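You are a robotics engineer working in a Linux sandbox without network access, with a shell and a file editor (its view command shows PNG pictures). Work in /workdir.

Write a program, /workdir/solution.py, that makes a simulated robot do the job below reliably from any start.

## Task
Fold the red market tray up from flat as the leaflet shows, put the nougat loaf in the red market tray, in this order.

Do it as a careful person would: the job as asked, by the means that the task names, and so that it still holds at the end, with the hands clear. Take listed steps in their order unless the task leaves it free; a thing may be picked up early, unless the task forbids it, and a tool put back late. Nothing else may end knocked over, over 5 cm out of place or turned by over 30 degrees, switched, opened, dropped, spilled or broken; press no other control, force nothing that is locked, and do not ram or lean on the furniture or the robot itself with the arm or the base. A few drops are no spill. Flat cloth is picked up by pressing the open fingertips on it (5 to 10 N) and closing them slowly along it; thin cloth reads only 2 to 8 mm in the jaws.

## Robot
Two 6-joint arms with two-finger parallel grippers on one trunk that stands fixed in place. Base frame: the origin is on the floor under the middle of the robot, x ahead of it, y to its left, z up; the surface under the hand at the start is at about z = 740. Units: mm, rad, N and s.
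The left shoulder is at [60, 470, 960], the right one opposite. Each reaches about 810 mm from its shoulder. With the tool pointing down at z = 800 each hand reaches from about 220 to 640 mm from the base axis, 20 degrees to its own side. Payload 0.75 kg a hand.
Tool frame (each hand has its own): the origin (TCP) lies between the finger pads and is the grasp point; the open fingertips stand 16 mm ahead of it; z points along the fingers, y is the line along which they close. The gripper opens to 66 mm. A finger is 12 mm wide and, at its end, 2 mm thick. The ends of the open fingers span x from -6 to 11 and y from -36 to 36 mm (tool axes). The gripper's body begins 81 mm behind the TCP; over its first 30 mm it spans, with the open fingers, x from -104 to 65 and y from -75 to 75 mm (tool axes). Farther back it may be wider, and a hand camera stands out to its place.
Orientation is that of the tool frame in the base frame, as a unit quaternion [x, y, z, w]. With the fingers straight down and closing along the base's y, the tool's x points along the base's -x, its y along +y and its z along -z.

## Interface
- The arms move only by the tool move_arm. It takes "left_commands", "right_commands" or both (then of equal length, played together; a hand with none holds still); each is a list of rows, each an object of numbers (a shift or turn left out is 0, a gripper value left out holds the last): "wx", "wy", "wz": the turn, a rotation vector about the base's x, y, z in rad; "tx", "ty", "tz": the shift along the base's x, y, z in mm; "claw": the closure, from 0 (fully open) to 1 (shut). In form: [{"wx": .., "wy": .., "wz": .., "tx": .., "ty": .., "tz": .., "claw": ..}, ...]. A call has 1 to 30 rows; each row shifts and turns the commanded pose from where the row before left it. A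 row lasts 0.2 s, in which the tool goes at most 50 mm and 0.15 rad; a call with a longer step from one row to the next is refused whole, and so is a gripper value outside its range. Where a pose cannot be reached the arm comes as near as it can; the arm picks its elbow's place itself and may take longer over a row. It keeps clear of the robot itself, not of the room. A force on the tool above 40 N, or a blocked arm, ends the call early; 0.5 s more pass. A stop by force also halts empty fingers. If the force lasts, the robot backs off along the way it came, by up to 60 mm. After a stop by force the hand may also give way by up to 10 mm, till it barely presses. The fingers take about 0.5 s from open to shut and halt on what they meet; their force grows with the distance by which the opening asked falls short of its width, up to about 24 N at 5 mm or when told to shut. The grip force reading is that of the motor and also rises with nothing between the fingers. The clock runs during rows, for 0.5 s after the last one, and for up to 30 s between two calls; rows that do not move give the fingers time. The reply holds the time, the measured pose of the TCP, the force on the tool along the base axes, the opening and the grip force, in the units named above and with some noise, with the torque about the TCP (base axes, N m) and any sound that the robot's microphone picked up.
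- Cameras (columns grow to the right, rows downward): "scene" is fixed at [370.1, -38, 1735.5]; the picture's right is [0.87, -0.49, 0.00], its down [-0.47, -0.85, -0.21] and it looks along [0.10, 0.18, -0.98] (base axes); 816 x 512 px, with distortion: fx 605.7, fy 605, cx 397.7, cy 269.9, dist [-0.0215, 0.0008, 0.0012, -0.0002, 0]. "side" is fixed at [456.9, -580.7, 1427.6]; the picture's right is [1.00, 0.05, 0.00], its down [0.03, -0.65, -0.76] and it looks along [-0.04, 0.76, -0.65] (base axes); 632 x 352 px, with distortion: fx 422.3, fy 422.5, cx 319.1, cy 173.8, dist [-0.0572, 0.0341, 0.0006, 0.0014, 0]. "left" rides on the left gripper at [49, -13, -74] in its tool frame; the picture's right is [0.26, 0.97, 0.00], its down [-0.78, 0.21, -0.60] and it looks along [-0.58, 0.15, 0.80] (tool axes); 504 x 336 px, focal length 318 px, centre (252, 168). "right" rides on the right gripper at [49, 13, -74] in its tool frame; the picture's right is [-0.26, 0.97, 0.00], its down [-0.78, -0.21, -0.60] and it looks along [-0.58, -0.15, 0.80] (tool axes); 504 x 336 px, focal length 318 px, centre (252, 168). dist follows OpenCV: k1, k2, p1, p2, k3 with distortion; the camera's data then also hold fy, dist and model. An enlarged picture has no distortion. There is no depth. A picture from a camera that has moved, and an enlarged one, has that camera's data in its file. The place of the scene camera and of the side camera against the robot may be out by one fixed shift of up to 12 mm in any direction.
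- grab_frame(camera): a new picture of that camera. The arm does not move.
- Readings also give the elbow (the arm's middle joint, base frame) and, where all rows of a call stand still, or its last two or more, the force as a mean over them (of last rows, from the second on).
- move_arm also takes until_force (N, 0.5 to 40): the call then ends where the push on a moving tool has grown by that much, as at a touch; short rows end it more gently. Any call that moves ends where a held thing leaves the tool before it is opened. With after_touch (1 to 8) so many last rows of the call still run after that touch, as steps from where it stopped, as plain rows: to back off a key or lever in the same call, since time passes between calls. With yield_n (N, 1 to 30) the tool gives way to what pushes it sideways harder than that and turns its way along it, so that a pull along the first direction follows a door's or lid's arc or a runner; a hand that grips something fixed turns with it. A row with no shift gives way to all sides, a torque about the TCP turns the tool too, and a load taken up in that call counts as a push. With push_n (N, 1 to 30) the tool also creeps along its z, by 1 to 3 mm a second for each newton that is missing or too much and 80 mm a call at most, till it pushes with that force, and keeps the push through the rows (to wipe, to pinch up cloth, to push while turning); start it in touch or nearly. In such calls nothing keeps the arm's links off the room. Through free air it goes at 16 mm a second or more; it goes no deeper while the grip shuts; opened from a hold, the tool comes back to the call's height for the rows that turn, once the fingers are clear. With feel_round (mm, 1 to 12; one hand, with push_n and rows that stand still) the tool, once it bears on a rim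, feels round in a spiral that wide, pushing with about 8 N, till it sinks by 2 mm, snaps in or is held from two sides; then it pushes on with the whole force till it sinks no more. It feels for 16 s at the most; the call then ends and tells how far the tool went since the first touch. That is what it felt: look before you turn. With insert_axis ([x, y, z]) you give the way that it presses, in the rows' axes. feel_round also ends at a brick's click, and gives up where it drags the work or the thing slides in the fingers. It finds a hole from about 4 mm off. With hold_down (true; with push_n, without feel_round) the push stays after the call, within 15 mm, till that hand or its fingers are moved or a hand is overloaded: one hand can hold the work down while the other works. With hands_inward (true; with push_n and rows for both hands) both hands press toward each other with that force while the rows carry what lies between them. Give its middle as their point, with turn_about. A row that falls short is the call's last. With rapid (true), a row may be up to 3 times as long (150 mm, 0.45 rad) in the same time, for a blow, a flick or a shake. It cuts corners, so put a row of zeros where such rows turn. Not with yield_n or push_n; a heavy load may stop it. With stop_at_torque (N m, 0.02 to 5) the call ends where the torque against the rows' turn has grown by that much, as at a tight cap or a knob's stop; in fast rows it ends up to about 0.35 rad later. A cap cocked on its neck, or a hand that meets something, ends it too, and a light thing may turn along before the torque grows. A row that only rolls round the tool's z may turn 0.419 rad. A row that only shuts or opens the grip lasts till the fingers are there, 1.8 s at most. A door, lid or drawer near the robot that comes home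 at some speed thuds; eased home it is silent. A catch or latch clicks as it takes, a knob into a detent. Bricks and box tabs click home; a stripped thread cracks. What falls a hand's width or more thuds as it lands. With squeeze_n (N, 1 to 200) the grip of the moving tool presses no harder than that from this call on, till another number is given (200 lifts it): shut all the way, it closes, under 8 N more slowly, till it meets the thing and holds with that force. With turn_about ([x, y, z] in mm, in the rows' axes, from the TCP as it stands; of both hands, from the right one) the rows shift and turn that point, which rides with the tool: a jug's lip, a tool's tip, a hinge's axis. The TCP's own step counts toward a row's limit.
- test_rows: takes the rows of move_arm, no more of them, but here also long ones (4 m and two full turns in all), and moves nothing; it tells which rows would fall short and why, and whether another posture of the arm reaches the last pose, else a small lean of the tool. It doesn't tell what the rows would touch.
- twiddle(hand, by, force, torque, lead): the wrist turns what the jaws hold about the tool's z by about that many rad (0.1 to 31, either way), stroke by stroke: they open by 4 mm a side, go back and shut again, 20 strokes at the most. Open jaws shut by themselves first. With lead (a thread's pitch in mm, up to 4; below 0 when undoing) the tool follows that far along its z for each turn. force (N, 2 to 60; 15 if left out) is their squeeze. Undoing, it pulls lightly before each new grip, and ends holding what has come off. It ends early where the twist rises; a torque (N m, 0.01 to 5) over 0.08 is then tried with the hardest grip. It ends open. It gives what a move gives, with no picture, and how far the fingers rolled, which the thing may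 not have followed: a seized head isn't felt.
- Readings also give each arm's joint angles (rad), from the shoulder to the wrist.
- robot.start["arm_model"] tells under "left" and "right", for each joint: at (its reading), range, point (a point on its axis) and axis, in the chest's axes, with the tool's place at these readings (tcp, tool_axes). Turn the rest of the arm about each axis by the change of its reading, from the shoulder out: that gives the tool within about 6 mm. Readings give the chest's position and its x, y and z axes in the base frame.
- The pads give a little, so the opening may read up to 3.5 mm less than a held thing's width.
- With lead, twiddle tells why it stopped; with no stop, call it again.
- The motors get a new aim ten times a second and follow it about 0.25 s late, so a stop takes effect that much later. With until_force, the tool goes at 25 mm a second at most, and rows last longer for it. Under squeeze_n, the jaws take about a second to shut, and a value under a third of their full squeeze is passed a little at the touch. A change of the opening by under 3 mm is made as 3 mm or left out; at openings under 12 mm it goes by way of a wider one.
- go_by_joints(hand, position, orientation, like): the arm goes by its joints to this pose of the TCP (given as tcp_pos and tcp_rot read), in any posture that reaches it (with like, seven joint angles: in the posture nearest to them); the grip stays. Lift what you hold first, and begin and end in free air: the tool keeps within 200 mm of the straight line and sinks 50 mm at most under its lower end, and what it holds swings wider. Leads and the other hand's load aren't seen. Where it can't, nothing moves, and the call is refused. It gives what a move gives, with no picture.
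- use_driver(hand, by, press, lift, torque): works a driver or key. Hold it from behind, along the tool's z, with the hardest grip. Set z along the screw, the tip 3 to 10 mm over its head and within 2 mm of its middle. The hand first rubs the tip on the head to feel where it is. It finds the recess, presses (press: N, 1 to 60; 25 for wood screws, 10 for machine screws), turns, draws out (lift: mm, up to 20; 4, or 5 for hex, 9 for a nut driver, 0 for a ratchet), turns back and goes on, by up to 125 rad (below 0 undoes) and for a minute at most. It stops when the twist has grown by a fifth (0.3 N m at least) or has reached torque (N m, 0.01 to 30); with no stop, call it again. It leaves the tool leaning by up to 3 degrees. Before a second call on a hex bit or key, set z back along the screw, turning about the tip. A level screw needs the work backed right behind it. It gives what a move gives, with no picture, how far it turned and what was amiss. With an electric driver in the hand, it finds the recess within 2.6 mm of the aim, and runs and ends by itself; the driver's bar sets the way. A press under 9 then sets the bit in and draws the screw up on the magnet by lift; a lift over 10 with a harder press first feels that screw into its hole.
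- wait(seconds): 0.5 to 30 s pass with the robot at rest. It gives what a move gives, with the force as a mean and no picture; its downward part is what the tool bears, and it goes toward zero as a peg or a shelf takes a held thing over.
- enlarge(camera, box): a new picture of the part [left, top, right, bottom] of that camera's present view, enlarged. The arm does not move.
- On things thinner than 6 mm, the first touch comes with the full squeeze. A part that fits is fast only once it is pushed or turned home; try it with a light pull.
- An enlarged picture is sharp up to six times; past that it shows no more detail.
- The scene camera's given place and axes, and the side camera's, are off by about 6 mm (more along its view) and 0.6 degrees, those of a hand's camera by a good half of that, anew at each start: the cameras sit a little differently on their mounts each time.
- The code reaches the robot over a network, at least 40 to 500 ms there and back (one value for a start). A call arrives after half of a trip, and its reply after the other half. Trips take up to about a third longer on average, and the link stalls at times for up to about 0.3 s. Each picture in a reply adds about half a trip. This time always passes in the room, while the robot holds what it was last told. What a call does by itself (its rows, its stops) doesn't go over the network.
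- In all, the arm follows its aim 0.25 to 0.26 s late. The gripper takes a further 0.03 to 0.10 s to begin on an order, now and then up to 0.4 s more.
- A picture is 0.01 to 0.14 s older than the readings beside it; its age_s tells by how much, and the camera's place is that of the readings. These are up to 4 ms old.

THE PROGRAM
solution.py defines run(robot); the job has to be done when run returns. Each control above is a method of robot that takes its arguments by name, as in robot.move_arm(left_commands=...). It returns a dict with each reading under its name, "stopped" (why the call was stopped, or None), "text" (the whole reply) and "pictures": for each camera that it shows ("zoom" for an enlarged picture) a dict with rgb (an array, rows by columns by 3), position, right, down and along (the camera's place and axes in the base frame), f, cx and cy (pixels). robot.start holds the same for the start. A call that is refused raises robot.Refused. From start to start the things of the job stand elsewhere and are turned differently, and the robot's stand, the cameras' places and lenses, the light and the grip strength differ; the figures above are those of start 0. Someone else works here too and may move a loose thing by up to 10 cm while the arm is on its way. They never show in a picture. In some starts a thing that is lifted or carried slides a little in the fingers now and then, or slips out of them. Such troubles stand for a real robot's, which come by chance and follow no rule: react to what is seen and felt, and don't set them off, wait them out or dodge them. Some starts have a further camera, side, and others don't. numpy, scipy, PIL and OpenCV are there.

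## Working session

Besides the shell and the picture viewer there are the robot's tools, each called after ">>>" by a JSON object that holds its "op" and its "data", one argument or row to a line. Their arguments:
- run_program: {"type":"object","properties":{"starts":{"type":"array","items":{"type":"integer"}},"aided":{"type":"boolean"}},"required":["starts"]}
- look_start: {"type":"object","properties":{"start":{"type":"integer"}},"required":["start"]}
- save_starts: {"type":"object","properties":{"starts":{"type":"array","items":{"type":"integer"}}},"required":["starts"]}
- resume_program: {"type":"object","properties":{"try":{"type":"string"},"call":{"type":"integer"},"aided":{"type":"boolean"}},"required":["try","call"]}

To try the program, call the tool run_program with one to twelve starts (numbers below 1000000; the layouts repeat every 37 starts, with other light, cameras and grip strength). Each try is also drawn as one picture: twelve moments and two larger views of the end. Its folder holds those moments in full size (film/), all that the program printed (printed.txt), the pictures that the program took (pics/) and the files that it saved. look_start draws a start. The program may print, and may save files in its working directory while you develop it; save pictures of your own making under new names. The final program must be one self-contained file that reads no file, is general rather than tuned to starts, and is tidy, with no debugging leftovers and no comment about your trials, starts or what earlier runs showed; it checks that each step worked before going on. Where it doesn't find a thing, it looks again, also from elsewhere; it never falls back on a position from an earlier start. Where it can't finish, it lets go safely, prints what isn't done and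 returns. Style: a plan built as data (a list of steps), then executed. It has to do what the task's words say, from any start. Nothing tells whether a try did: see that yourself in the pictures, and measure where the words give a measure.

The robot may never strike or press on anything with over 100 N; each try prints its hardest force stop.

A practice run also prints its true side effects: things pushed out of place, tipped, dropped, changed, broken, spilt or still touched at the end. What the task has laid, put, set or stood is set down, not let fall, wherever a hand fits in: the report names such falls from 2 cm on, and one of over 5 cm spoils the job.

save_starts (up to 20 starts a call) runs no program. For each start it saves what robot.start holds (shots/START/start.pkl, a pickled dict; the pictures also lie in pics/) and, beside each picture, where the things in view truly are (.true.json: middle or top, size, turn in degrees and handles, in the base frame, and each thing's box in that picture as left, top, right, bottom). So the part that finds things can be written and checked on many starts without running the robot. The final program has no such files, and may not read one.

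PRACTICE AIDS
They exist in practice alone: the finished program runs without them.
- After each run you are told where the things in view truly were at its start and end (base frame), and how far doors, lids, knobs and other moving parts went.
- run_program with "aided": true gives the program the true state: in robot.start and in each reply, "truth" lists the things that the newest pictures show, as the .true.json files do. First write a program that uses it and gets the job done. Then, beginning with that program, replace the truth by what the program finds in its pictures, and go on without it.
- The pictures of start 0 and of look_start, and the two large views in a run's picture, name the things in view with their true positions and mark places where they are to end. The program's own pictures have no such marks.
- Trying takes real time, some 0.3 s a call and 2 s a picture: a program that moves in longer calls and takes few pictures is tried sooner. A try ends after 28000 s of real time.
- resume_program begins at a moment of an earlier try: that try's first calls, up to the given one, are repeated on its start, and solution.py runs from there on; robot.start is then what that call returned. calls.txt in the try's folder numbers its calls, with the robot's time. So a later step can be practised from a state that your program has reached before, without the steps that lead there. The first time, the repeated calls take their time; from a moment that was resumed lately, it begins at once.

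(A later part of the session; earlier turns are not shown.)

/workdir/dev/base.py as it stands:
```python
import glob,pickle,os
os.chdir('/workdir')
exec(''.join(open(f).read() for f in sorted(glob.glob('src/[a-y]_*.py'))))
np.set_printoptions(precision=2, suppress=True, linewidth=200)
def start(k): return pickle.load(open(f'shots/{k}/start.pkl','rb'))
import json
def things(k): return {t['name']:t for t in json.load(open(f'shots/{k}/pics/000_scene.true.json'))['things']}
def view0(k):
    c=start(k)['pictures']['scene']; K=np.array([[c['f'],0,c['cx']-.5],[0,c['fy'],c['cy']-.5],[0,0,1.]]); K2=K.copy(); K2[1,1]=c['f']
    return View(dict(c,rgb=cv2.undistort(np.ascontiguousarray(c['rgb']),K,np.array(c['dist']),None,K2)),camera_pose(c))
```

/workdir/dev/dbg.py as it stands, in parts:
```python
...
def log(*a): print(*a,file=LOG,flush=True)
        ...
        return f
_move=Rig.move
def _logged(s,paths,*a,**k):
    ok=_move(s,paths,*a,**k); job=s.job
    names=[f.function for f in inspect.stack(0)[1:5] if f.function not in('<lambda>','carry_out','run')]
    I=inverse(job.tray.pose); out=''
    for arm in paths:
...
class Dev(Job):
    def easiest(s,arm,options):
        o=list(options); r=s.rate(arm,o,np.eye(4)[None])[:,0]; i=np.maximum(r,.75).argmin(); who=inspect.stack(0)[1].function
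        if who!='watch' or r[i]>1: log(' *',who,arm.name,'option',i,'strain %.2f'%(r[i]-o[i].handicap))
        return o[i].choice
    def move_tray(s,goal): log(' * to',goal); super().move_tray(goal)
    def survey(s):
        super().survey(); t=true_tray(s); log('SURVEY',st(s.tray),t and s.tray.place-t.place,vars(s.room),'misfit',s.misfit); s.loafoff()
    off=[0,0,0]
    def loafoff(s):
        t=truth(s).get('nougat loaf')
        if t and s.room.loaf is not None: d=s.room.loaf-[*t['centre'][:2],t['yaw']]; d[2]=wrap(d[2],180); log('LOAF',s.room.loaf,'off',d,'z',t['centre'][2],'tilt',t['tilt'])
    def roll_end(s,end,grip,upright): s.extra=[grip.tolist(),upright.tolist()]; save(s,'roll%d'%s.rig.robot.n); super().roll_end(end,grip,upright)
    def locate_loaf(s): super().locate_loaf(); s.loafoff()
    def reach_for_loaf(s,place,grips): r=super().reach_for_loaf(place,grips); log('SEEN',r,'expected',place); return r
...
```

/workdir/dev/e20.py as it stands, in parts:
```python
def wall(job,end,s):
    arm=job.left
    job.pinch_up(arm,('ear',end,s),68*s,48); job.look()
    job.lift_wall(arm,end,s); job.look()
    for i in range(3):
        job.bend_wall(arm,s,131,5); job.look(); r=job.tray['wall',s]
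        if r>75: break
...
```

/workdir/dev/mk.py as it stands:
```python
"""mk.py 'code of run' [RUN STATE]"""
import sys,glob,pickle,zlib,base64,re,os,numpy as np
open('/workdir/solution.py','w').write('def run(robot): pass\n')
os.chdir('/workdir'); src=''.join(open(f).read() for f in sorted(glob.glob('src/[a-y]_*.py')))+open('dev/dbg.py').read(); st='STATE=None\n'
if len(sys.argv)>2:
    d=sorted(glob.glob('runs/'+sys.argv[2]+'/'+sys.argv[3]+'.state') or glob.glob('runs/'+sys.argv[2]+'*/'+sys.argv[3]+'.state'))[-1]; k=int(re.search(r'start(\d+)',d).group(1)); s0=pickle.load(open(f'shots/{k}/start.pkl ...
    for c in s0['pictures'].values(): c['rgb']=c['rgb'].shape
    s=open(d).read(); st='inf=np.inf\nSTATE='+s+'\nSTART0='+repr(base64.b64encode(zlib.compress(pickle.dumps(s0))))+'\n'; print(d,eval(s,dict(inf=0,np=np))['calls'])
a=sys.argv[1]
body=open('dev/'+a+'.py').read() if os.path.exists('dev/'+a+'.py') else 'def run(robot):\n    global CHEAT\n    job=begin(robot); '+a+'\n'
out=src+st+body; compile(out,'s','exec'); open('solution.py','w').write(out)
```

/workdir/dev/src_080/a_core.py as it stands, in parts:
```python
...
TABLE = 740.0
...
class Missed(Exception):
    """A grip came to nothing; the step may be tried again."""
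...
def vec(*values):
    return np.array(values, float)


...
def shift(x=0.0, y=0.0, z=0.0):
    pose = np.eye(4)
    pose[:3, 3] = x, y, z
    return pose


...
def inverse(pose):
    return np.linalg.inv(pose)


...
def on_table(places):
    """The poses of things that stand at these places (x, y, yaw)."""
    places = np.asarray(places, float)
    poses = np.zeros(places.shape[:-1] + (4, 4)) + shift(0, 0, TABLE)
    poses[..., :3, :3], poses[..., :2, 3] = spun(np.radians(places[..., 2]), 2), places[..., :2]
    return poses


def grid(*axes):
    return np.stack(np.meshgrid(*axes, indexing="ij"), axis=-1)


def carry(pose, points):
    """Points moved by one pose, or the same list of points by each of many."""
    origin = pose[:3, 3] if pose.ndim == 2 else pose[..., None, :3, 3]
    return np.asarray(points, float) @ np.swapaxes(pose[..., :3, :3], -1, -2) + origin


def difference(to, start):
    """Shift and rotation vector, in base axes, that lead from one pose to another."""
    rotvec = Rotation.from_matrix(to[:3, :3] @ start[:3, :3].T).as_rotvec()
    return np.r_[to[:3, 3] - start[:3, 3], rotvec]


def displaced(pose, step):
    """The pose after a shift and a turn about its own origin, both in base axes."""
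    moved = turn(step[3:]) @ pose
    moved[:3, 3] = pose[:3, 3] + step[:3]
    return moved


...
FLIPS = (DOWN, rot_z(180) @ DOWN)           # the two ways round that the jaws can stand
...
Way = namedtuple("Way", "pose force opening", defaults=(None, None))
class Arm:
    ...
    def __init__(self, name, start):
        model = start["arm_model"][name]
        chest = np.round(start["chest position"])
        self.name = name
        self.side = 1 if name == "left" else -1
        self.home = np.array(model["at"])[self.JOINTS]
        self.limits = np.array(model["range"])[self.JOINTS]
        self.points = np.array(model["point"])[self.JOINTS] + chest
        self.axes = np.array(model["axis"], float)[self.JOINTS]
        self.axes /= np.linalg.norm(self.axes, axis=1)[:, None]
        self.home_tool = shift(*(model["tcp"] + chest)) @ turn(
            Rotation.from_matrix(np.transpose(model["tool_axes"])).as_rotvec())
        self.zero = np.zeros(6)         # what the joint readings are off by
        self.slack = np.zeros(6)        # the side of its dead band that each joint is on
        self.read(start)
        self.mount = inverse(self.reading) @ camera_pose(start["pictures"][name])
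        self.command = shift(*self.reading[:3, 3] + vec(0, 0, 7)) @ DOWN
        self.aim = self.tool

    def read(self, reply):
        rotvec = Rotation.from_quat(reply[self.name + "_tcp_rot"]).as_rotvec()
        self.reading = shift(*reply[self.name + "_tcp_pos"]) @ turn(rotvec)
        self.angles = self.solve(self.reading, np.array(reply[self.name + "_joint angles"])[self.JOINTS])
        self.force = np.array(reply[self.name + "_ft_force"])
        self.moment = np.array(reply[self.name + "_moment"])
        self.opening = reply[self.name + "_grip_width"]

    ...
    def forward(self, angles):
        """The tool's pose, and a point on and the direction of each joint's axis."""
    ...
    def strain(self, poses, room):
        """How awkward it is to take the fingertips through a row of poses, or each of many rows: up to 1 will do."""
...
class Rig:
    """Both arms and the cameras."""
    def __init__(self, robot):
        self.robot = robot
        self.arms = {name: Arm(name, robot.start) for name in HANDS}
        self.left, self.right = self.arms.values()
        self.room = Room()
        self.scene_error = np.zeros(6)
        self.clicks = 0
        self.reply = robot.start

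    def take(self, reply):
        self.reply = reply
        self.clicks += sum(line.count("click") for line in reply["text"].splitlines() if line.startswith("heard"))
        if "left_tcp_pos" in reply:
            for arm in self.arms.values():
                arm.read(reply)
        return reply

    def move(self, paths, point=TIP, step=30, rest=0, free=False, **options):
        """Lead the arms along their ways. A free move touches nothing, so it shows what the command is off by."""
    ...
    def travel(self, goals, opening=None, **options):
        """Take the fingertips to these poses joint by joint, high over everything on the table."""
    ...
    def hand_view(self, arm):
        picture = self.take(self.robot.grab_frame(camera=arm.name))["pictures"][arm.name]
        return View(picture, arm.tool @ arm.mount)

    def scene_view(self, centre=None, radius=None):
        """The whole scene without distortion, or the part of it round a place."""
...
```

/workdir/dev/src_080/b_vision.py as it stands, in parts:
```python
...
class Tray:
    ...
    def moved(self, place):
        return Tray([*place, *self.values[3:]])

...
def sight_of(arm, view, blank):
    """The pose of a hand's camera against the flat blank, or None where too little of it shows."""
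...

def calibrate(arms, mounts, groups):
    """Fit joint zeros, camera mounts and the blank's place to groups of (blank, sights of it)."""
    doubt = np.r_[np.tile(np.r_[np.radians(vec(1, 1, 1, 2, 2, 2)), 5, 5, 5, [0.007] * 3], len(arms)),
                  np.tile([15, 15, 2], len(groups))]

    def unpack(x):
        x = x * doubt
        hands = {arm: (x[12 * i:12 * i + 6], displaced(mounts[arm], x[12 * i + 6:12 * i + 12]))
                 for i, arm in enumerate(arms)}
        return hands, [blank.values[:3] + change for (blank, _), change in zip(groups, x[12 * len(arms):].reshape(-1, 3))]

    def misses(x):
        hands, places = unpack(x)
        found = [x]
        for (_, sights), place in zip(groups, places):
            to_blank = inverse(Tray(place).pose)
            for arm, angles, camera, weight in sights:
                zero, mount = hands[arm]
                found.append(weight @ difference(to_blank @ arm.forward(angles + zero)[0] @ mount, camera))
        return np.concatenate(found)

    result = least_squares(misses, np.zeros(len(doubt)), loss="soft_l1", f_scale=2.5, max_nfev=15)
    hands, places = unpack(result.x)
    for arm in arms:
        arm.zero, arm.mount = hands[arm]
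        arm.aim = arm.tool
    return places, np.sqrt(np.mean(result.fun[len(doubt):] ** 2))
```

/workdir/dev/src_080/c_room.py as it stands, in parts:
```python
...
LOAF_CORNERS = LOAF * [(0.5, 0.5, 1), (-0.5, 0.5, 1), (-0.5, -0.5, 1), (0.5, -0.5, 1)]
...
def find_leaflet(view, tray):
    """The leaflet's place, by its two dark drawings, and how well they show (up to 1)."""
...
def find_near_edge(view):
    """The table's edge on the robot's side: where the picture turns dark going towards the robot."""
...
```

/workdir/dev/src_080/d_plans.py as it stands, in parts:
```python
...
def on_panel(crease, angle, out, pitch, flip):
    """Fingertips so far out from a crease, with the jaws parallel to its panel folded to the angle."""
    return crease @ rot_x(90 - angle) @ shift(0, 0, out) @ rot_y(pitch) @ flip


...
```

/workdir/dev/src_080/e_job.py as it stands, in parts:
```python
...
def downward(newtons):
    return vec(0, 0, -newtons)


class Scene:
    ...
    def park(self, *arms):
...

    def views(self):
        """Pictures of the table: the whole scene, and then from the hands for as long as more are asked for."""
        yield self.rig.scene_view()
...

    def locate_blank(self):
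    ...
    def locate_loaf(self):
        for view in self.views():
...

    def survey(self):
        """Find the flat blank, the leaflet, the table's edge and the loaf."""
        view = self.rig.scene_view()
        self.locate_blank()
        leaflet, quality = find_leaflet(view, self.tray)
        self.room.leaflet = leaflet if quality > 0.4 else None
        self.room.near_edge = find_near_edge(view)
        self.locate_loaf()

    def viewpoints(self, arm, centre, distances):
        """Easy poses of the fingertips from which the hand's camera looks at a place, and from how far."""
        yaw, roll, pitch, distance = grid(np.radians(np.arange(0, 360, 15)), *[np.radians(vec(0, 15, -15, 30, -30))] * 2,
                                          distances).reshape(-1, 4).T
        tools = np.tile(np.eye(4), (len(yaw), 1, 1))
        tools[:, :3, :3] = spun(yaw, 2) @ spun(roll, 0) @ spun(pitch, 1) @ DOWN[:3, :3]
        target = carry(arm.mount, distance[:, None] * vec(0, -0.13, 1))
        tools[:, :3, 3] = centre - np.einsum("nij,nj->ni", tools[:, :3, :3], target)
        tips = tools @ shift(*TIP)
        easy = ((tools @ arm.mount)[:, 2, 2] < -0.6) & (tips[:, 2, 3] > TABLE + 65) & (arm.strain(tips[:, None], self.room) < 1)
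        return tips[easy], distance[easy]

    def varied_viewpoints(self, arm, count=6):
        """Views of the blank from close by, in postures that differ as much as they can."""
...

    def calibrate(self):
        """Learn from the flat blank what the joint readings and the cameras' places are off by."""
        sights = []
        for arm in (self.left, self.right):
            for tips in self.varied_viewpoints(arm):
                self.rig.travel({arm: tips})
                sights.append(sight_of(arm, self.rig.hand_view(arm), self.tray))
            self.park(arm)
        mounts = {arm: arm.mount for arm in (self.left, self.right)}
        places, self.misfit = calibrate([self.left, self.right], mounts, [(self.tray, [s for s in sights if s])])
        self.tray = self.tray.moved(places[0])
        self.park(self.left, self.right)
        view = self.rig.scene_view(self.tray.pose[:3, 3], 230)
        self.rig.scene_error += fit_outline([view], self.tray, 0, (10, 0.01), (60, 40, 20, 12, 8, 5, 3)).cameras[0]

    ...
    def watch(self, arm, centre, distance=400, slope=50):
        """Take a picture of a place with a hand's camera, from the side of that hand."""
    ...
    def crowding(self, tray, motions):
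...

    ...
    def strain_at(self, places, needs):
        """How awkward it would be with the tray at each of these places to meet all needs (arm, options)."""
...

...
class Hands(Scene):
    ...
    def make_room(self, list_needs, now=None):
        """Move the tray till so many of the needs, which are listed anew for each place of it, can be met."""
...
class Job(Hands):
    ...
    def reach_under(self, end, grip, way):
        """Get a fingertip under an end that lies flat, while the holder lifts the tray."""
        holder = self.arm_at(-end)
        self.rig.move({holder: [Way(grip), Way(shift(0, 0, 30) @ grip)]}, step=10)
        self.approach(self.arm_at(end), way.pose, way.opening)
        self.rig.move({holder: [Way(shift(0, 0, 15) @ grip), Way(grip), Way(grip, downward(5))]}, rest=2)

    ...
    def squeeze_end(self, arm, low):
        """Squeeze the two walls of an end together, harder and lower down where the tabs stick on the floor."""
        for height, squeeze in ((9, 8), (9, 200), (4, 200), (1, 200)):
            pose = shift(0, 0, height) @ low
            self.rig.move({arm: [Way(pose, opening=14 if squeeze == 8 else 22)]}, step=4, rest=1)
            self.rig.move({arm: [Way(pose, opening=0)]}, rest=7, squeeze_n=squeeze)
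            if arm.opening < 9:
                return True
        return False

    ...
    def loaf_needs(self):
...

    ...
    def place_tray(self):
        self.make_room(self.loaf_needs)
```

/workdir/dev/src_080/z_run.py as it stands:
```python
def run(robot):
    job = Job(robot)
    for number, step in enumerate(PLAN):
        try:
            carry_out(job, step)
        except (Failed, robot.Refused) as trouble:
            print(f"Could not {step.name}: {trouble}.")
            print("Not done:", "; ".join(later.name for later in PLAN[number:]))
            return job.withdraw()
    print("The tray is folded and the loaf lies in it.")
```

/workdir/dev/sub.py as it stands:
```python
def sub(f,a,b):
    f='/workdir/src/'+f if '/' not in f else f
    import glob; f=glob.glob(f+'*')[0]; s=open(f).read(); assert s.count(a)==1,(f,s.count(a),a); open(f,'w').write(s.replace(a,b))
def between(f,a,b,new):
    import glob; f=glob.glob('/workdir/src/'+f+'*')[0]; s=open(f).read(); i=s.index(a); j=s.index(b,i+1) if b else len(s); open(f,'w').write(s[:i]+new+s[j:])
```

```bash
cd /workdir && sed -n '/STEP 7/,$p' runs/080_start20/log.txt | grep -v "travel<\|approach<" | sed 's/  */ /g' | cut -c1-150 | head -24; grep -h -A3 "tuck_ears<play" runs/080*/log.txt | grep -E "tuck_ears<play|release<tuck" | sed 's/  */ /g; s/F\[.*\] w[0-9.]* //' | cut -c1-110 | paste - - | head -30
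```

```text
#### STEP 7 close the right end
 * to [392. -50. 90.]
 * move_tray left option 4 strain 0.72
 341 shut<take_wall l e[-2,0,0] r[0,0,0] F[5,3,3] w0.8 | @368,95/88
 342 slide<move_tray l e[0,1,1] r[0,0,0] F[6,4,2] w0.8 | @392,-49/89 tilt1
 343 release<slide l e[0,-2,-4] r[0,0,0] F[-5,-5,-3] w37.6 | 
LOOK 346 @392,-49/89 w+=92 e++=87 e-+=85 w-=89 e+-=87 e--=87 o+=90 t+=66 i+=94
 off [ 0.6 0. -0.1] t+-22
 * hold left option 0 strain 0.60
 351 shut<take_wall l e[0,-1,-1] r[0,0,0] F[3,2,1] w0.8 | @394,-50/88
 352 hold<close_end l e[0,-2,-1] r[0,0,0] F[2,3,8] w0.8 | 
LOOK 355 @391,-50/89 w+=92 e++=87 e-+=85 w-=89 e+-=87 e--=88 o+=92 t+=66 i+=94
 off [-2.8 0.2 0.4] e--+3 t+-23
 * crease_end right option 0 strain 0.64
 356 reach_under<crease_end l e[0,-1,0] r[0,0,0] F[-4,-3,-4] w0.8 | @393,-48/88 tilt4
 360 reach_under<crease_end l e[6,-5,0] r[0,-1,0] F[4,0,15] w0.8 | @398,-43/88 o-=0 t-=0 i-=-0
 361 follow<crease_end r e[1,2,1] r[0,0,0] F[0,1,-5] w31.9 | i-=10
 362 follow<crease_end r e[2,1,3] r[0,0,0] F[-2,2,3] w16.0 | 
 363 follow<crease_end r e[2,3,2] r[0,0,0] F[-3,3,3] w16.0 | 
 364 shut<crease_end r e[2,3,3] r[0,0,0] F[1,0,3] w0.0 | 
 365 release<crease_end r e[3,2,2] r[0,0,0] F[3,-4,-4] w30.0 | 
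LOOK 368 @396,-44/89 w+=93 e++=87 e-+=85 w-=89 e+-=86 e--=88 o+=92 t+=65 i+=94 t-=7 i-=4
 off [-3.4 0.1 0.1] e+--3 e--+4 t+-23 t-+8 i--6
 369 release<let_go l e[0,-3,-2] r[0,0,0] F[-5,-4,-3] w25.8 | @394,-49/88
 211 tuck_ears<play r e[0,-1,1] r[0,0,-2] | @407,-53/91 e-+=145	 213 release<tuck_ears r e[1,0,-3] r[0,0,0] | @406,-55/90 e-+=84
 222 tuck_ears<play r e[2,1,1] r[0,0,0] | w-=86 e--=148	 224 release<tuck_ears r e[0,1,-2] r[0,0,0] | w-=77 e--=86
 259 tuck_ears<play l e[0,-1,0] r[0,0,2] | e++=145	 261 release<tuck_ears l e[1,1,1] r[0,0,0] | e++=84
 270 tuck_ears<play l e[0,1,0] r[0,0,-1] | w-=86 e+-=147	 272 release<tuck_ears l e[0,1,-3] r[0,0,0] | w-=77 e+-=85
 193 tuck_ears<play r e[-2,-2,0] r[0,0,-3] | e-+=143	 195 release<tuck_ears r e[2,0,-2] r[0,0,0] | @393,-53/89 e-+=83
 204 tuck_ears<play r e[-2,-1,0] r[0,0,2] | w-=83 e--=145	 206 release<tuck_ears r e[0,1,-1] r[0,0,0] | w-=77 e--=84
 239 tuck_ears<play l e[2,-2,-1] r[0,0,3] | e++=142	 241 release<tuck_ears l e[0,1,-3] r[1,0,0] | @406,91/90 e++=82
 250 tuck_ears<play l e[4,0,0] r[0,0,-2] | w-=82 e+-=144	 252 release<tuck_ears l e[1,1,-3] r[0,0,0] | w-=77 e+-=84
 216 tuck_ears<play r e[-4,-5,-1] r[0,0,-4] | @397,-50/91 e-+=140	 218 release<tuck_ears r e[3,1,0] r[0,0,0] | @396,-52/90 e-+=82
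 227 tuck_ears<play r e[-2,0,-1] r[0,0,2] | w-=82 e--=144	 229 release<tuck_ears r e[1,0,-5] r[0,0,0] | w-=76 e--=84
 262 tuck_ears<play l e[0,-1,-1] r[0,0,3] | @409,91/91 e++=144	 264 release<tuck_ears l e[0,1,-4] r[0,0,0] | @407,92/91 e++=84
 273 tuck_ears<play l e[-1,1,1] r[0,0,-2] | w-=85 e+-=145	 275 release<tuck_ears l e[1,1,-2] r[0,0,0] | w-=76 e+-=85
 205 tuck_ears<play r e[-2,-2,0] r[0,0,-3] | e-+=142	 207 release<tuck_ears r e[0,0,-1] r[0,0,0] | @397,-55/89 e-+=83
 216 tuck_ears<play r e[-2,1,0] r[0,0,2] | w-=84 e--=144	 218 release<tuck_ears r e[-1,0,-1] r[0,0,0] | w-=76 e--=84
 251 tuck_ears<play l e[1,-2,0] r[0,0,3] | e++=144	 253 release<tuck_ears l e[1,0,-2] r[0,0,0] | @411,95/90 e++=83
 262 tuck_ears<play l e[2,1,0] r[0,0,-2] | w-=84 e+-=144	 264 release<tuck_ears l e[1,3,-3] r[1,0,0] | w-=76 e+-=83
 199 tuck_ears<play r e[2,2,2] r[0,0,-1] | @409,-50/88 e-+=147	 201 release<tuck_ears r e[-2,1,0] r[0,0,0] | @407,-52/87 e-+=85
 210 tuck_ears<play r e[0,2,1] r[0,0,1] | w-=86 e--=146 tilt1	 212 release<tuck_ears r e[-1,2,0] r[0,0,0] | w-=76 e--=85
 247 tuck_ears<play l e[2,-1,1] r[0,0,3] | e++=144	 249 release<tuck_ears l e[3,0,-1] r[0,0,0] | @365,94/90 e++=84
 258 tuck_ears<play l e[-1,0,0] r[0,0,-1] | w-=85 e+-=146	 260 release<tuck_ears l e[1,-2,-3] r[0,0,0] | @367,93/89 w-=76 e+-=85
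 198 tuck_ears<play r e[-1,-1,0] r[0,0,-2] | e-+=144	 200 release<tuck_ears r e[0,0,-2] r[1,0,0] | e-+=84
 209 tuck_ears<play r e[-1,-1,0] r[0,0,1] | w-=85 e--=146	 211 release<tuck_ears r e[0,0,-4] r[0,0,0] | w-=77 e--=85
 244 tuck_ears<play l e[2,-2,0] r[0,0,3] | @382,22/88 e++=143	 246 release<tuck_ears l e[-1,2,-2] r[0,0,0] | @380,24/89 e++=83
 255 tuck_ears<play l e[-1,3,0] r[0,0,-2] | w-=84 e+-=145 tilt1	 257 release<tuck_ears l e[2,0,-4] r[0,0,0] | w-=77 e+-=84
```

View /workdir/runs/080_start20/film.png

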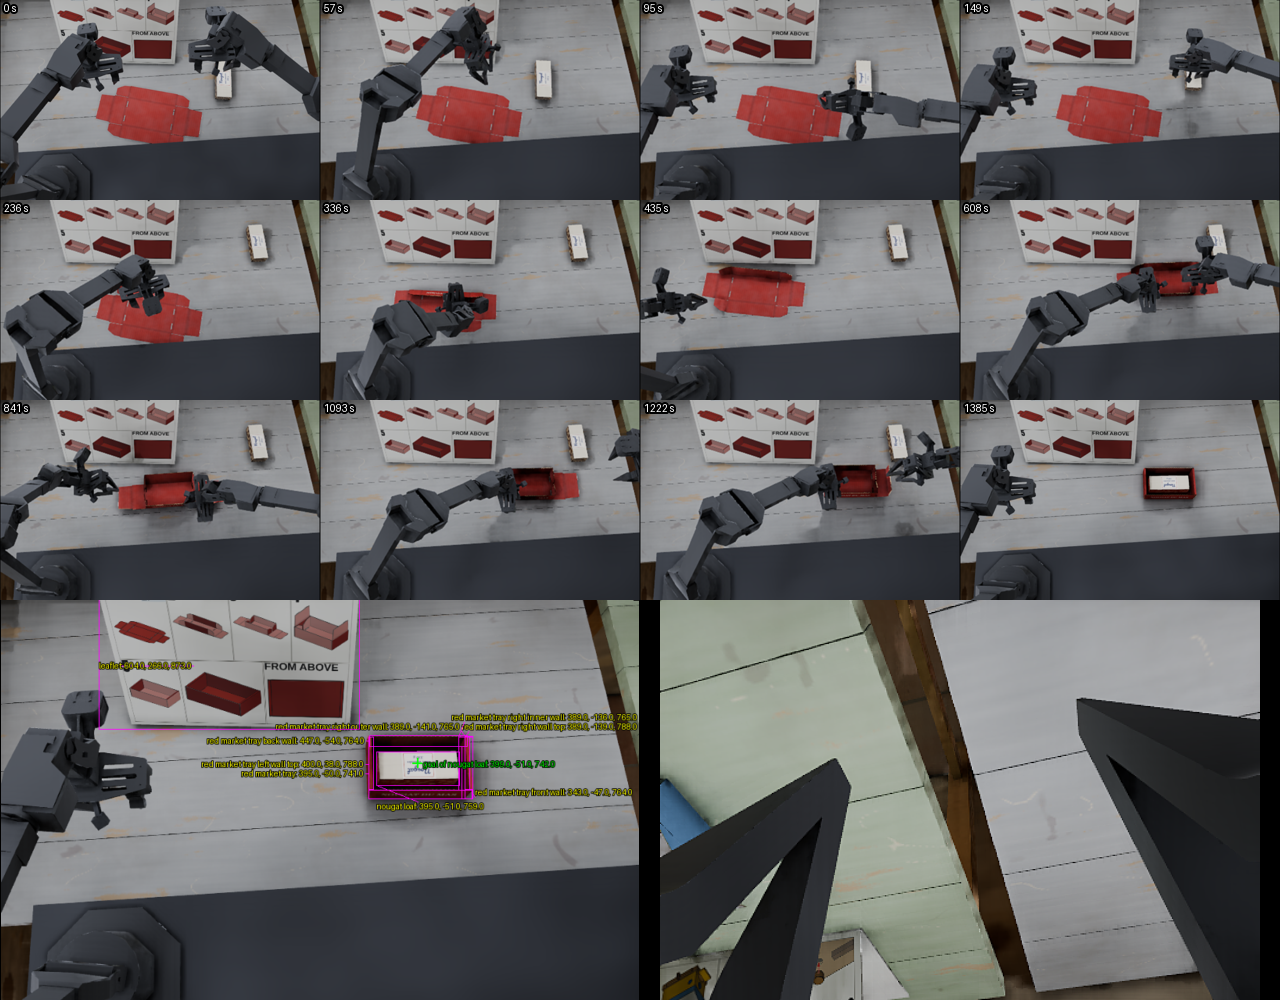

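```bash
cd /workdir && python3 - <<'E'
import glob,re,collections
c=collections.Counter()
for d in sorted(glob.glob('runs/07[1279]_*/log.txt')+glob.glob('runs/08*/log.txt')):
    L=[l for l in open(d) if re.match(r'\s+\d+ reach_under<crease',l)]
    for a,b in zip(L[::2],L[1::2]):
        t=re.search(r'tilt(\d+)',a); z=re.search(r'e\[.*?,(-?\d+)\]',a).group(1); t=int(t.group(1)) if t else 0
        c[t]+=1
        if t>1: print(d,a.strip()[:90],'||',b.strip()[30:110])
print(c)
E
```

```text
runs/071_start1/log.txt 258 reach_under<crease_end  r e[-1,2,-5] r[0,0,0] F[0,1,-4] w0.8 | @409,91/90 w+=72 tilt13 || e[-2,2,0] r[0,0,0] F[2,-1,10] w0.8 | w+=84 o+=5 t+=2 i+=2
runs/071_start11/log.txt 248 reach_under<crease_end  r e[-1,3,-4] r[0,1,1] F[-1,0,-4] w1.0 | @415,91/89 w+=71 tilt1 || e[0,1,0] r[0,0,0] F[1,-1,11] w1.0 | @419,93/89 w+=84 o+=5 t+=2 i+=2
runs/071_start14/log.txt 277 reach_under<crease_end  r e[1,1,-2] r[0,0,0] F[4,-2,-4] w0.7 | @406,91/90 w+=69 tilt14 || e[0,0,2] r[0,0,0] F[-3,2,14] w0.7 | w+=84 o+=4 t+=2 i+=2
runs/071_start14/log.txt 365 reach_under<crease_end  l e[2,1,-2] r[0,-1,0] F[-1,0,-5] w0.7 | @380,-50/90 w+=84 tilt || e[1,1,1] r[0,0,0] F[-2,0,10] w0.7 | w+=91 o-=5 t-=3 i-=2
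runs/071_start17/log.txt 244 reach_under<crease_end  r e[0,0,-2] r[0,0,0] F[0,-1,-4] w0.7 | @408,92/90 w+=71 tilt13 || e[1,0,3] r[0,0,0] F[-1,1,12] w0.7 | w+=84 o+=5 t+=2 i+=2
runs/071_start17/log.txt 328 reach_under<crease_end  l e[1,-1,-3] r[0,-1,0] F[-1,-1,-4] w0.7 | w+=83 tilt7 || e[1,1,0] r[0,-1,0] F[2,1,11] w0.7 | @393,-48/90 w+=90 o-=6 t-=3 i-=2
runs/071_start2/log.txt 246 reach_under<crease_end  r e[-1,1,-4] r[0,1,0] F[1,0,-4] w1.2 | @399,94/90 w+=71 tilt13 || e[-1,0,1] r[0,0,0] F[0,0,11] w1.2 | w+=84 o+=4 t+=2 i+=2
runs/071_start9/log.txt 241 reach_under<crease_end  r e[-2,-1,-4] r[0,1,0] F[0,1,-4] w1.2 | @418,93/89 w+=71 tilt1 || e[-3,-1,1] r[0,0,0] F[0,0,12] w1.2 | w+=84 o+=4 t+=2 i+=2
runs/072_start10/log.txt 278 reach_under<crease_end  r e[1,2,-4] r[0,0,0] F[3,-1,-4] w0.7 | @374,93/91 w+=70 tilt14 || e[1,1,1] r[0,0,1] F[-1,0,14] w0.7 | @377,93/91 w+=84 o+=5 i+=2
runs/072_start10/log.txt 360 reach_under<crease_end  l e[1,-2,-2] r[0,0,0] F[-1,0,-2] w0.7 | w+=83 tilt7 || e[1,-1,0] r[0,-1,0] F[1,-1,13] w0.7 | w+=90 o-=6 t-=3 i-=2
runs/072_start16/log.txt 261 reach_under<crease_end  r e[0,-1,-2] r[0,0,0] F[4,-3,-3] w0.8 | @407,93/90 w+=68 tilt1 || e[-1,0,0] r[0,0,0] F[0,0,12] w0.8 | @407,91/90 w+=84 o+=4 i+=2
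runs/072_start16/log.txt 344 reach_under<crease_end  l e[1,1,-3] r[0,0,0] F[0,-1,-4] w0.8 | @379,-53/91 w+=84 tilt1 || e[1,1,-1] r[0,-1,-1] F[0,0,9] w1.0 | @380,-53/90 w+=92 o-=4 t-=3 i-=2
runs/072_start20/log.txt 278 reach_under<crease_end  r e[1,1,-2] r[0,0,0] F[1,-2,-3] w0.8 | @362,91/89 w+=71 tilt13 || e[0,1,3] r[0,0,0] F[-1,0,12] w0.8 | w+=84 o+=4 t+=2 i+=2
runs/072_start24/log.txt 267 reach_under<crease_end  r e[1,1,-2] r[0,0,0] F[4,-3,-3] w1.0 | @407,92/90 w+=69 tilt15 || e[0,2,1] r[0,0,0] F[-3,1,14] w1.0 | @407,90/90 w+=84 o+=5 t+=3 i+=2
runs/072_start24/log.txt 352 reach_under<crease_end  l e[-1,-1,-1] r[0,0,0] F[-2,-1,-3] w1.0 | w+=84 tilt7 || e[2,2,1] r[0,-1,0] F[3,1,13] w1.0 | @378,-49/90 w+=91 o-=5 t-=2 i-=2
runs/072_start25/log.txt 251 reach_under<crease_end  r e[-1,-2,-4] r[0,0,0] F[3,-1,-4] w0.7 | @420,90/90 w+=70 tilt || e[-3,1,1] r[0,0,0] F[-2,1,12] w0.7 | w+=84 o+=4 t+=2 i+=2
runs/072_start25/log.txt 339 reach_under<crease_end  l e[-1,-1,-3] r[0,0,0] F[-2,-3,-3] w0.7 | @423,-48/80 w+=79 e+ || e[0,-2,2] r[0,0,0] F[1,0,15] w0.7 | @424,-48/80 w+=84 e++=82 o+=50 o-=6 t-=2 i-=
runs/072_start3/log.txt 268 reach_under<crease_end  r e[1,1,-3] r[0,0,0] F[1,-1,-3] w0.8 | @403,97/91 w+=70 tilt14 || e[-1,-1,1] r[0,0,0] F[-1,-1,13] w0.8 | w+=84 o+=4 t+=2 i+=2
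runs/072_start3/log.txt 381 reach_under<crease_end  l e[1,0,-2] r[0,0,0] F[0,0,-4] w0.8 |  tilt6 || e[2,1,0] r[0,0,0] F[1,0,11] w0.8 | @401,-16/89 o-=14 tilt6
runs/072_start3/log.txt 454 reach_under<crease_end  l e[0,0,-2] r[0,0,0] F[1,0,-3] w0.8 | @405,-18/88 tilt2 || e[-2,2,1] r[0,-1,-1] F[0,2,14] w0.8 | @402,-18/88
runs/072_start31/log.txt 273 reach_under<crease_end  r e[1,1,-2] r[0,0,0] F[0,0,-4] w0.7 | @379,25/89 w+=69 tilt15 || e[0,2,1] r[0,0,0] F[0,0,14] w0.7 | @381,24/89 w+=84 o+=4 t+=2
runs/072_start31/log.txt 359 reach_under<crease_end  l e[-1,0,-3] r[0,0,0] F[-2,-1,-4] w0.7 | @395,-48/90 w+=83 til || e[1,-1,0] r[0,0,0] F[-1,-1,13] w0.7 | @397,-47/90 w+=92 o-=6
runs/072_start35/log.txt 261 reach_under<crease_end  r e[0,3,-7] r[1,0,0] F[0,0,-5] w0.9 | @408,91/91 w+=72 tilt12 || e[0,4,0] r[0,0,1] F[-3,3,9] w0.9 | @409,91/91 w+=84 o+=4 t+=2 i+=2
runs/072_start4/log.txt 259 reach_under<crease_end  r e[-1,1,-5] r[0,1,0] F[1,1,-4] w1.1 | @398,92/91 w+=71 tilt13 || e[-1,0,0] r[0,0,0] F[-2,1,10] w1.1 | @400,93/91 w+=84 o+=4 t+=2 i+=2
runs/072_start6/log.txt 271 reach_under<crease_end  r e[-1,-1,-3] r[0,0,0] F[1,-2,-4] w0.8 | w+=70 tilt14 || e[-2,0,1] r[0,0,0] F[-2,2,12] w0.8 | @374,92/91 w+=84 o+=4 t+=2 i+=2
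runs/072_start7/log.txt 282 reach_under<crease_end  r e[3,-3,-1] r[0,0,0] F[5,-4,-3] w1.1 | @414,91/90 w+=69 tilt1 || e[0,0,3] r[0,0,0] F[1,-1,12] w1.1 | @413,88/90 w+=84 o+=4
runs/072_start7/log.txt 462 reach_under<crease_end  l e[-2,2,-2] r[0,0,0] F[-3,-2,-4] w1.1 | @379,-50/90 w+=84 til || e[0,2,0] r[0,0,-1] F[1,0,15] w1.1 | w+=92 o-=6 t-=3 i-=2
runs/077_start15/log.txt 266 reach_under<crease_end  r e[-1,-1,-4] r[0,0,0] F[1,-1,-4] w0.9 | @406,90/89 w+=70 tilt || e[-1,0,1] r[0,0,0] F[1,-1,12] w0.9 | w+=84 o+=5 t+=2 i+=2
runs/077_start28/log.txt 381 reach_under<crease_end  r e[0,1,-4] r[0,0,0] F[2,-1,-4] w0.8 | @394,95/91 w+=70 tilt14 || e[-1,1,0] r[0,0,0] F[-4,2,9] w0.8 | w+=84 o+=5 t+=2 i+=2
runs/077_start28/log.txt 460 reach_under<crease_end  l e[0,0,-4] r[0,-1,0] F[-1,1,-4] w0.8 |  tilt2 || e[1,1,-1] r[0,0,-1] F[0,1,11] w0.8 | @382,-50/90 o-=5 t-=3 i-=3
runs/077_start6/log.txt 604 reach_under<crease_end  r e[0,0,-3] r[0,0,0] F[0,0,-4] w0.8 | @403,57/91 w+=70 tilt14 || e[-2,0,0] r[0,0,0] F[-1,1,11] w0.8 | @405,55/91 w+=84 o+=4 t+=3 i+=2
runs/077_start8/log.txt 374 reach_under<crease_end  r e[0,0,-3] r[0,0,0] F[2,-2,-4] w0.8 | @406,94/89 w+=70 tilt15 || e[-2,0,0] r[0,0,0] F[-5,2,12] w0.8 | @407,92/89 w+=84 o+=4 t+=2 i+=2
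runs/080_start10/log.txt 290 reach_under<crease_end  r e[2,-1,-2] r[0,0,0] F[5,-4,-4] w0.7 | w+=68 tilt15 || e[-1,1,0] r[0,0,0] F[-1,1,11] w0.7 | @376,84/90 w+=84 o+=5
runs/080_start12/log.txt 270 reach_under<crease_end  r e[1,0,-4] r[0,0,0] F[1,0,-4] w1.1 | w+=70 tilt14 || e[-1,-2,1] r[0,0,0] F[-3,1,13] w1.1 | @410,89/89 w+=84 o+=5 t+=2 i+=2
runs/080_start18/log.txt 293 reach_under<crease_end  r e[1,-2,-3] r[0,0,0] F[4,-3,-3] w1.0 | @410,92/91 w+=69 tilt1 || e[-3,2,0] r[0,0,0] F[-3,2,9] w1.0 | @408,89/91 w+=84 o+=4
runs/080_start19/log.txt 282 reach_under<crease_end  r e[0,2,-4] r[0,0,0] F[1,-1,-4] w0.8 | @409,93/90 w+=72 tilt13 || e[-2,0,2] r[0,0,0] F[0,0,11] w0.8 | w+=84 o+=4 t+=2 i+=2
runs/080_start19/log.txt 368 reach_under<crease_end  l e[0,-1,-4] r[0,0,0] F[-2,-1,-4] w0.8 | @386,-52/89 tilt2 || e[1,-1,-1] r[-1,0,-1] F[1,1,12] w0.8 | @386,-52/89 o-=5 t-=3 i-=2
runs/080_start20/log.txt 278 reach_under<crease_end  r e[-2,0,-4] r[0,1,0] F[1,0,-4] w0.8 | @366,91/89 w+=72 tilt12 || e[-2,-2,2] r[0,0,0] F[-2,2,12] w0.8 | w+=84 o+=5 t+=2 i+=2
runs/080_start20/log.txt 356 reach_under<crease_end  l e[0,-1,0] r[0,0,0] F[-4,-3,-4] w0.8 | @393,-48/88 tilt4 || e[6,-5,0] r[0,-1,0] F[4,0,15] w0.8 | @398,-43/88 o-=0 t-=0 i-=-0
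runs/080_start31/log.txt 275 reach_under<crease_end  r e[-1,-1,-3] r[0,0,0] F[1,1,-4] w0.7 | @381,22/89 w+=69 tilt1 || e[-1,1,0] r[0,0,0] F[-2,0,12] w0.7 | @381,21/89 w+=84 o+=4 t+=2 i+=2
Counter({1: 13, 13: 10, 0: 9, 14: 7, 15: 7, 8: 3, 7: 3, 2: 3, 12: 2, 16: 1, 10: 1, 5: 1, 6: 1, 4: 1})
```

```bash
cd /workdir && python3 - <<'E'
exec(open('dev/sub.py').read())
sub('e_','Way(shift(0, 0, 30) @ grip)','Way(shift(0, 0, 35) @ grip)')
sub('e_','((9, 8), (9, 200), (4, 200), (1, 200))','((9, 8), (9, 16), (9, 200), (4, 200), (1, 200))')
sub('a_','''        self.clicks = 0
        self.reply = robot.start
''','''        self.clicks = 0
''')
sub('a_','''        self.reply = reply
''','')
s=open('dev/dbg.py').read()
s=s.replace("_move=Rig.move\n","_move=Rig.move\n_take=Rig.take\ndef _t(s,r): s.reply=r; return _take(s,r)\nRig.take=_t; Rig.reply={}\n")
open('dev/dbg.py','w').write(s)
E
ls dev; grep -h "SURVEY" runs/07[127]_*/log.txt runs/080*/log.txt | grep -c "'leaflet': None"; grep -l "'leaflet': None" runs/07[127]_*/log.txt runs/080*/log.txt; cat dev/dry.py | head -50
```

```text
C
G
L
S
a.png
an1.py
an2.py
b.png
base.py
dbg.py
dry.py
e1.py
e10.py
e11.py
e12.py
e13.py
e14.py
e15.py
e16.py
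e17.py
e18.py
e19.py
e2.py
e20.py
e21.py
e22.py
e23.py
e24.py
e25.py
e26.py
e27.py
e28.py
e29.py
e3.py
e30.py
e31.py
e32.py
e33.py
e34.py
e35.py
e36.py
e37.py
e38.py
e4.py
e5.py
e6.py
e7.py
e8.py
e9.py
fit1.py
fit2.py
flap.py
kin.py
lib0.py
lib1.py
lib2.py
mk.py
mont.py
pnp.py
q1.py
q10.py
q11.py
q12.py
q2.py
q3.py
q4.py
q5.py
q6.py
q7.py
q8.py
q9.py
r1.py
reach.py
rect.py
rooms.json
s0.png
s1.png
s2.png
sheet.py
src_071
src_072
src_080
src_ctx6
src_old
sub.py
t1.py
t2.py
t3.py
t4.py
top.py
v1.py
v2.py
v3.py
v4.py
v4.txt
v5.py
v6.py
0
"""dry.py LAYOUTS: plan the folding without a robot and print the strains"""
exec(open('/workdir/dev/base.py').read())
import sys,inspect
from multiprocessing import Pool
ROOMS=json.load(open('dev/rooms.json')) 
class R0:
    def __init__(s,k): s.start=start(k)
class Dry(Job):
    def easiest(s,arm,options):
        o=list(options); r=s.rate(arm,o,np.eye(4)[None])[:,0]; i=np.maximum(r,.75).argmin(); who=inspect.stack(0)[1].function.split('_')[0]; x=r[i]-o[i].handicap
        if x>1 or who not in('hold','move'): s.out.append(who[:4]+('!%.2f'%x if x>1 else ''))
        return o[i].choice
    def move_tray(s,goal): s.out.append('to(%d,%d,%d)'%tuple(goal)); super().move_tray(goal)
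    def look(s,*a): pass
    def approach(s,*a,**k): pass
    def shut(s,*a): return True
    def release(s,*a): pass
    def let_up(s,*a): pass
    def drag(s,*a): pass
    def stroke(s,*a): return True
def one(k):
    j=Dry(R0(k)); j.out=[]; j.rig.move=j.rig.follow=j.rig.wait=lambda *a,**k:True
    v=view0(k); T=things(k); tr=T['red market tray']; j.tray=Tray([*tr['centre'][:2],tr['yaw']%180]+[0]*12)
    b,_=search_tray([v],j.tray,[j.tray.place[2]]); lf,q=find_leaflet(v,b); j.room.leaflet=lf+np.r_[j.tray.place[:2]-b.place[:2],0]; j.room.loaf=vec(545,-262,0)
    j.room.near_edge=EDGE[k%37]
    for step in PLAN[2:LAST]:
        try: carry_out(j,step)
        except Failed: j.out.append('FAILED')
    return '%2d '%k+' '.join(j.out)
EDGE={}
for l in open('dev/v4.txt'): k=int(l[:4])%37; EDGE[k]=min(EDGE.get(k,999),int(l.split()[-1]))
EDGE[33]=250; LAST=int(os.environ.get('LAST',4))
if __name__=='__main__':
    with Pool(2) as P: print('\n'.join(P.map(one,[int(a) for a in sys.argv[1:]] or range(37),1)))
```

```bash
cd /workdir && python3 - <<'E'
exec(open('dev/sub.py').read())
between('e_','    def survey(self):','    def viewpoints(','''    def locate_leaflet(self):
        for view in self.views():
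            place, quality = find_leaflet(view, self.tray)
            if quality > 0.4:
                self.room.leaflet = place
                return

    def survey(self):
        """Find the table's edge, the flat blank, the leaflet and the loaf."""
        self.room.near_edge = find_near_edge(self.rig.scene_view())
        self.locate_blank()
        self.locate_leaflet()
        self.locate_loaf()

''')
sub('z_','except (Failed, robot.Refused) as trouble','except (Failed, ValueError, robot.Refused) as trouble')
E
awk 'length>120{print FILENAME":"FNR": "$0}' src/*.py; python3 -m pyflakes --version 2>&1 | head -1; python3 - <<'E'
import re,glob
s=''.join(open(f).read() for f in sorted(glob.glob('/workdir/src/*.py')))
names=set(re.findall(r'def (\w+)',s))|set(re.findall(r'^\s*([A-Z][A-Z_]+)\b',s,re.M))|set(re.findall(r', ([A-Z][A-Z_]+)\b',s))|set(re.findall(r'self\.(\w+) =',s))
print([n for n in names if len(re.findall(r'\b'+n+r'\b',s))<2])
E
```

```text
src/b_vision.py:223:     """The place and yaw at which the tray, folded as it is, covers the red in the views best, and how well (up to 1)."""
src/b_vision.py:284:         return hands, [blank.values[:3] + change for (blank, _), change in zip(groups, x[12 * len(arms):].reshape(-1, 3))]
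src/d_plans.py:72:             path = [on_panel(crease, angle - 5 * share, bite.out, pitch, flip) for crease, share in zip(creases, shares)]
src/d_plans.py:142:         for angle, out, slope in ((69, 26, 45), (95, 26, 55), (115, 28, 68), (135, 30, 82), (150, 33, 90), (163, 36, 90)):
src/d_plans.py:189:             for wall in WALLS if tray[wall] > 60 for angle in angles(wall[1]) for pitch in (0, 22, -22) for flip in FLIPS]
src/e_job.py:32:         for arm, x, y in ((self.right, 470, -250), (self.right, 450, -60), (self.left, 430, 100), (self.left, 450, 260)):
src/e_job.py:68:         yaw, roll, pitch, distance = grid(np.radians(np.arange(0, 360, 15)), *[np.radians(vec(0, 15, -15, 30, -30))] * 2,
src/e_job.py:75:         easy = ((tools @ arm.mount)[:, 2, 2] < -0.6) & (tips[:, 2, 3] > TABLE + 65) & (arm.strain(tips[:, None], self.room) < 1)
src/e_job.py:160:         strains = np.maximum(self.strain_at(places, needs), self.crowding(self.tray, halfway).reshape(places.shape[:-1]))
src/e_job.py:480:         self.rig.move({arm: [Way(tips), Way(tips, opening=62), Way(tips), Way(tips), Way(shift(0, 0, 70) @ tips)]}, step=15)
src/e_job.py:494:         x, y, _ = carry(on_table(self.room.loaf), np.r_[LOAF_CORNERS, (LOAF_CORNERS + np.roll(LOAF_CORNERS, 1, 0)) / 2]).T
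src/e_job.py:552:         self.rig.move({arm: [Way(pose, bearing) for pose in seesaw[1:]] + [Way(seesaw[-1], downward(1))]}, step=8, rest=2)
src/f_plan.py:18:     Step("bring the tray within reach of both hands", Job.place_tray, lambda job: job.strain_at(job.tray.place, job.loaf_needs()) < 1.05, 2),
python3.13: No module named pyflakes
['__getitem__', 'run', 'limits', '__setitem__']
```

```bash
cd /workdir && python3 - <<'E'
exec(open('dev/sub.py').read())
sub('a_','''        self.limits = np.array(model["range"])[self.JOINTS]
''','')
sub('b_','''"""The place and yaw at which the tray, folded as it is, covers the red in the views best, and how well (up to 1)."""''','''"""The tray, folded as it is, at the place where it covers the red in the views best; and how well (up to 1)."""''')
s=open('src/b_vision.py').read(); i=s.index('def calibrate(')
open('src/b_vision.py','w').write(s[:i]+'''def calibrate(arms, blank, sights):
    """Fit the arms' joint zeros and camera mounts to sights of the blank; gives its place and the misfit."""
    doubt = np.r_[np.tile(np.r_[np.radians(vec(1, 1, 1, 2, 2, 2)), 5, 5, 5, [0.007] * 3], len(arms)), 15, 15, 2]

    def unpack(x):
        changes, slip = np.split(x * doubt, [-3])
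        return ({arm: (change[:6], displaced(arm.mount, change[6:]))
                 for arm, change in zip(arms, changes.reshape(-1, 12))}, blank.place + slip)

    def misses(x):
        hands, place = unpack(x)
        to_blank, found = inverse(on_table(place)), [x]
        for arm, angles, camera, weight in sights:
            zero, mount = hands[arm]
            found.append(weight @ difference(to_blank @ arm.forward(angles + zero)[0] @ mount, camera))
        return np.concatenate(found)

    result = least_squares(misses, np.zeros(len(doubt)), loss="soft_l1", f_scale=2.5, max_nfev=15)
    hands, place = unpack(result.x)
    for arm in arms:
        arm.zero, arm.mount = hands[arm]
        arm.aim = arm.tool
    return place, np.sqrt(np.mean(result.fun[len(doubt):] ** 2))
''')
between('e_','    def calibrate(self):','        self.park(self.left, self.right)\n        view','''    def sights_of_blank(self, arm):
        sights = []
        for tips in self.varied_viewpoints(arm):
            self.rig.travel({arm: tips})
            sights.append(sight_of(arm, self.rig.hand_view(arm), self.tray))
        self.park(arm)
        if sights.count(None) > len(sights) / 2:
            raise Missed("the blank")
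        return [sight for sight in sights if sight]

    def calibrate(self):
        """Learn from the flat blank what the joint readings and the cameras' places are off by."""
        sights = self.sights_of_blank(self.left) + self.sights_of_blank(self.right)
        place, self.misfit = calibrate([self.left, self.right], self.tray, sights)
        self.tray = self.tray.moved(place)
''')
sub('d_','''            path = [on_panel(crease, angle - 5 * share, bite.out, pitch, flip) for crease, share in zip(creases, shares)]''','''            path = [on_panel(crease, angle - 5 * share, bite.out, pitch, flip)
                    for crease, share in zip(creases, shares)]''')
sub('d_','''(115, 28, 68), (135, 30, 82), (150, 33, 90), (163, 36, 90)):''','''(115, 28, 68),
                                  (135, 30, 82), (150, 33, 90), (163, 36, 90)):''')
sub('d_','''for angle in angles(wall[1]) for pitch in (0, 22, -22) for flip in FLIPS]''','''for angle, pitch, flip in product(angles(wall[1]), (0, 22, -22), FLIPS)]''')
sub('e_','''        for arm, x, y in ((self.right, 470, -250), (self.right, 450, -60), (self.left, 430, 100), (self.left, 450, 260)):
            yield self.watch(arm, vec(x, y, TABLE), 400, 35)''','''        for x, y in ((470, -250), (450, -60), (430, 100), (450, 260)):
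            yield self.watch(self.left if y > 0 else self.right, vec(x, y, TABLE), 400, 35)''')
sub('e_','''        yaw, roll, pitch, distance = grid(np.radians(np.arange(0, 360, 15)), *[np.radians(vec(0, 15, -15, 30, -30))] * 2,
                                          distances).reshape(-1, 4).T''','''        leans = np.radians(vec(0, 15, -15, 30, -30))
        yaw, roll, pitch, distance = grid(np.radians(np.arange(0, 360, 15)), leans, leans, distances).reshape(-1, 4).T''')
sub('e_','''        easy = ((tools @ arm.mount)[:, 2, 2] < -0.6) & (tips[:, 2, 3] > TABLE + 65) & (arm.strain(tips[:, None], self.room) < 1)''','''        from_above = ((tools @ arm.mount)[:, 2, 2] < -0.6) & (tips[:, 2, 3] > TABLE + 65)
        easy = from_above & (arm.strain(tips[:, None], self.room) < 1)''')
sub('e_','''        strains = np.maximum(self.strain_at(places, needs), self.crowding(self.tray, halfway).reshape(places.shape[:-1]))''','''        on_the_way = self.crowding(self.tray, halfway).reshape(places.shape[:-1])
        strains = np.maximum(self.strain_at(places, needs), on_the_way)''')
sub('e_','''        self.rig.move({arm: [Way(tips), Way(tips, opening=62), Way(tips), Way(tips), Way(shift(0, 0, 70) @ tips)]}, step=15)''','''        ways = [Way(tips), Way(tips, opening=62), Way(tips), Way(tips), Way(shift(0, 0, 70) @ tips)]
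        self.rig.move({arm: ways}, step=15)''')
sub('e_','''        x, y, _ = carry(on_table(self.room.loaf), np.r_[LOAF_CORNERS, (LOAF_CORNERS + np.roll(LOAF_CORNERS, 1, 0)) / 2]).T''','''        outline = np.r_[LOAF_CORNERS, (LOAF_CORNERS + np.roll(LOAF_CORNERS, 1, axis=0)) / 2]
        x, y, _ = carry(on_table(self.room.loaf), outline).T''')
sub('e_','''        self.rig.move({arm: [Way(pose, bearing) for pose in seesaw[1:]] + [Way(seesaw[-1], downward(1))]}, step=8, rest=2)''','''        ways = [Way(pose, bearing) for pose in seesaw[1:]] + [Way(seesaw[-1], downward(1))]
        self.rig.move({arm: ways}, step=8, rest=2)''')
sub('e_','''        self.make_room(self.loaf_needs)
''','''        self.make_room(self.loaf_needs)

    def tray_in_reach(self):
        return self.strain_at(self.tray.place, self.loaf_needs()) < 1.05
''')
sub('f_','lambda job: job.strain_at(job.tray.place, job.loaf_needs()) < 1.05','Job.tray_in_reach')
s=open('dev/dbg.py').read()
s=s.replace("    off=[0,0,0]\n","    off=[0,0,0]\n    def sights_of_blank(s,arm): r=super().sights_of_blank(arm); log('SIGHTS',arm.name,len(r)); return r\n")
open('dev/dbg.py','w').write(s)
E
awk 'length>120{print FILENAME":"FNR": "$0}' src/*.py; python3 dev/mk.py 'play(job)'; python3 -c "
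import collections,numpy as np
S=collections.namedtuple('S','a b'); print([S(np.zeros(3),1),None].count(None))"; python3 -c "print([k+37*(30+i) for i,k in enumerate([22,23,26,27,29,30,32,33,34,36,0,5])])"
```

```text
src/d_plans.py:191:             for wall in WALLS if tray[wall] > 60 for angle, pitch, flip in product(angles(wall[1]), (0, 22, -22), FLIPS)]
1
[1132, 1170, 1210, 1248, 1287, 1325, 1364, 1402, 1440, 1479, 1480, 1522]
```

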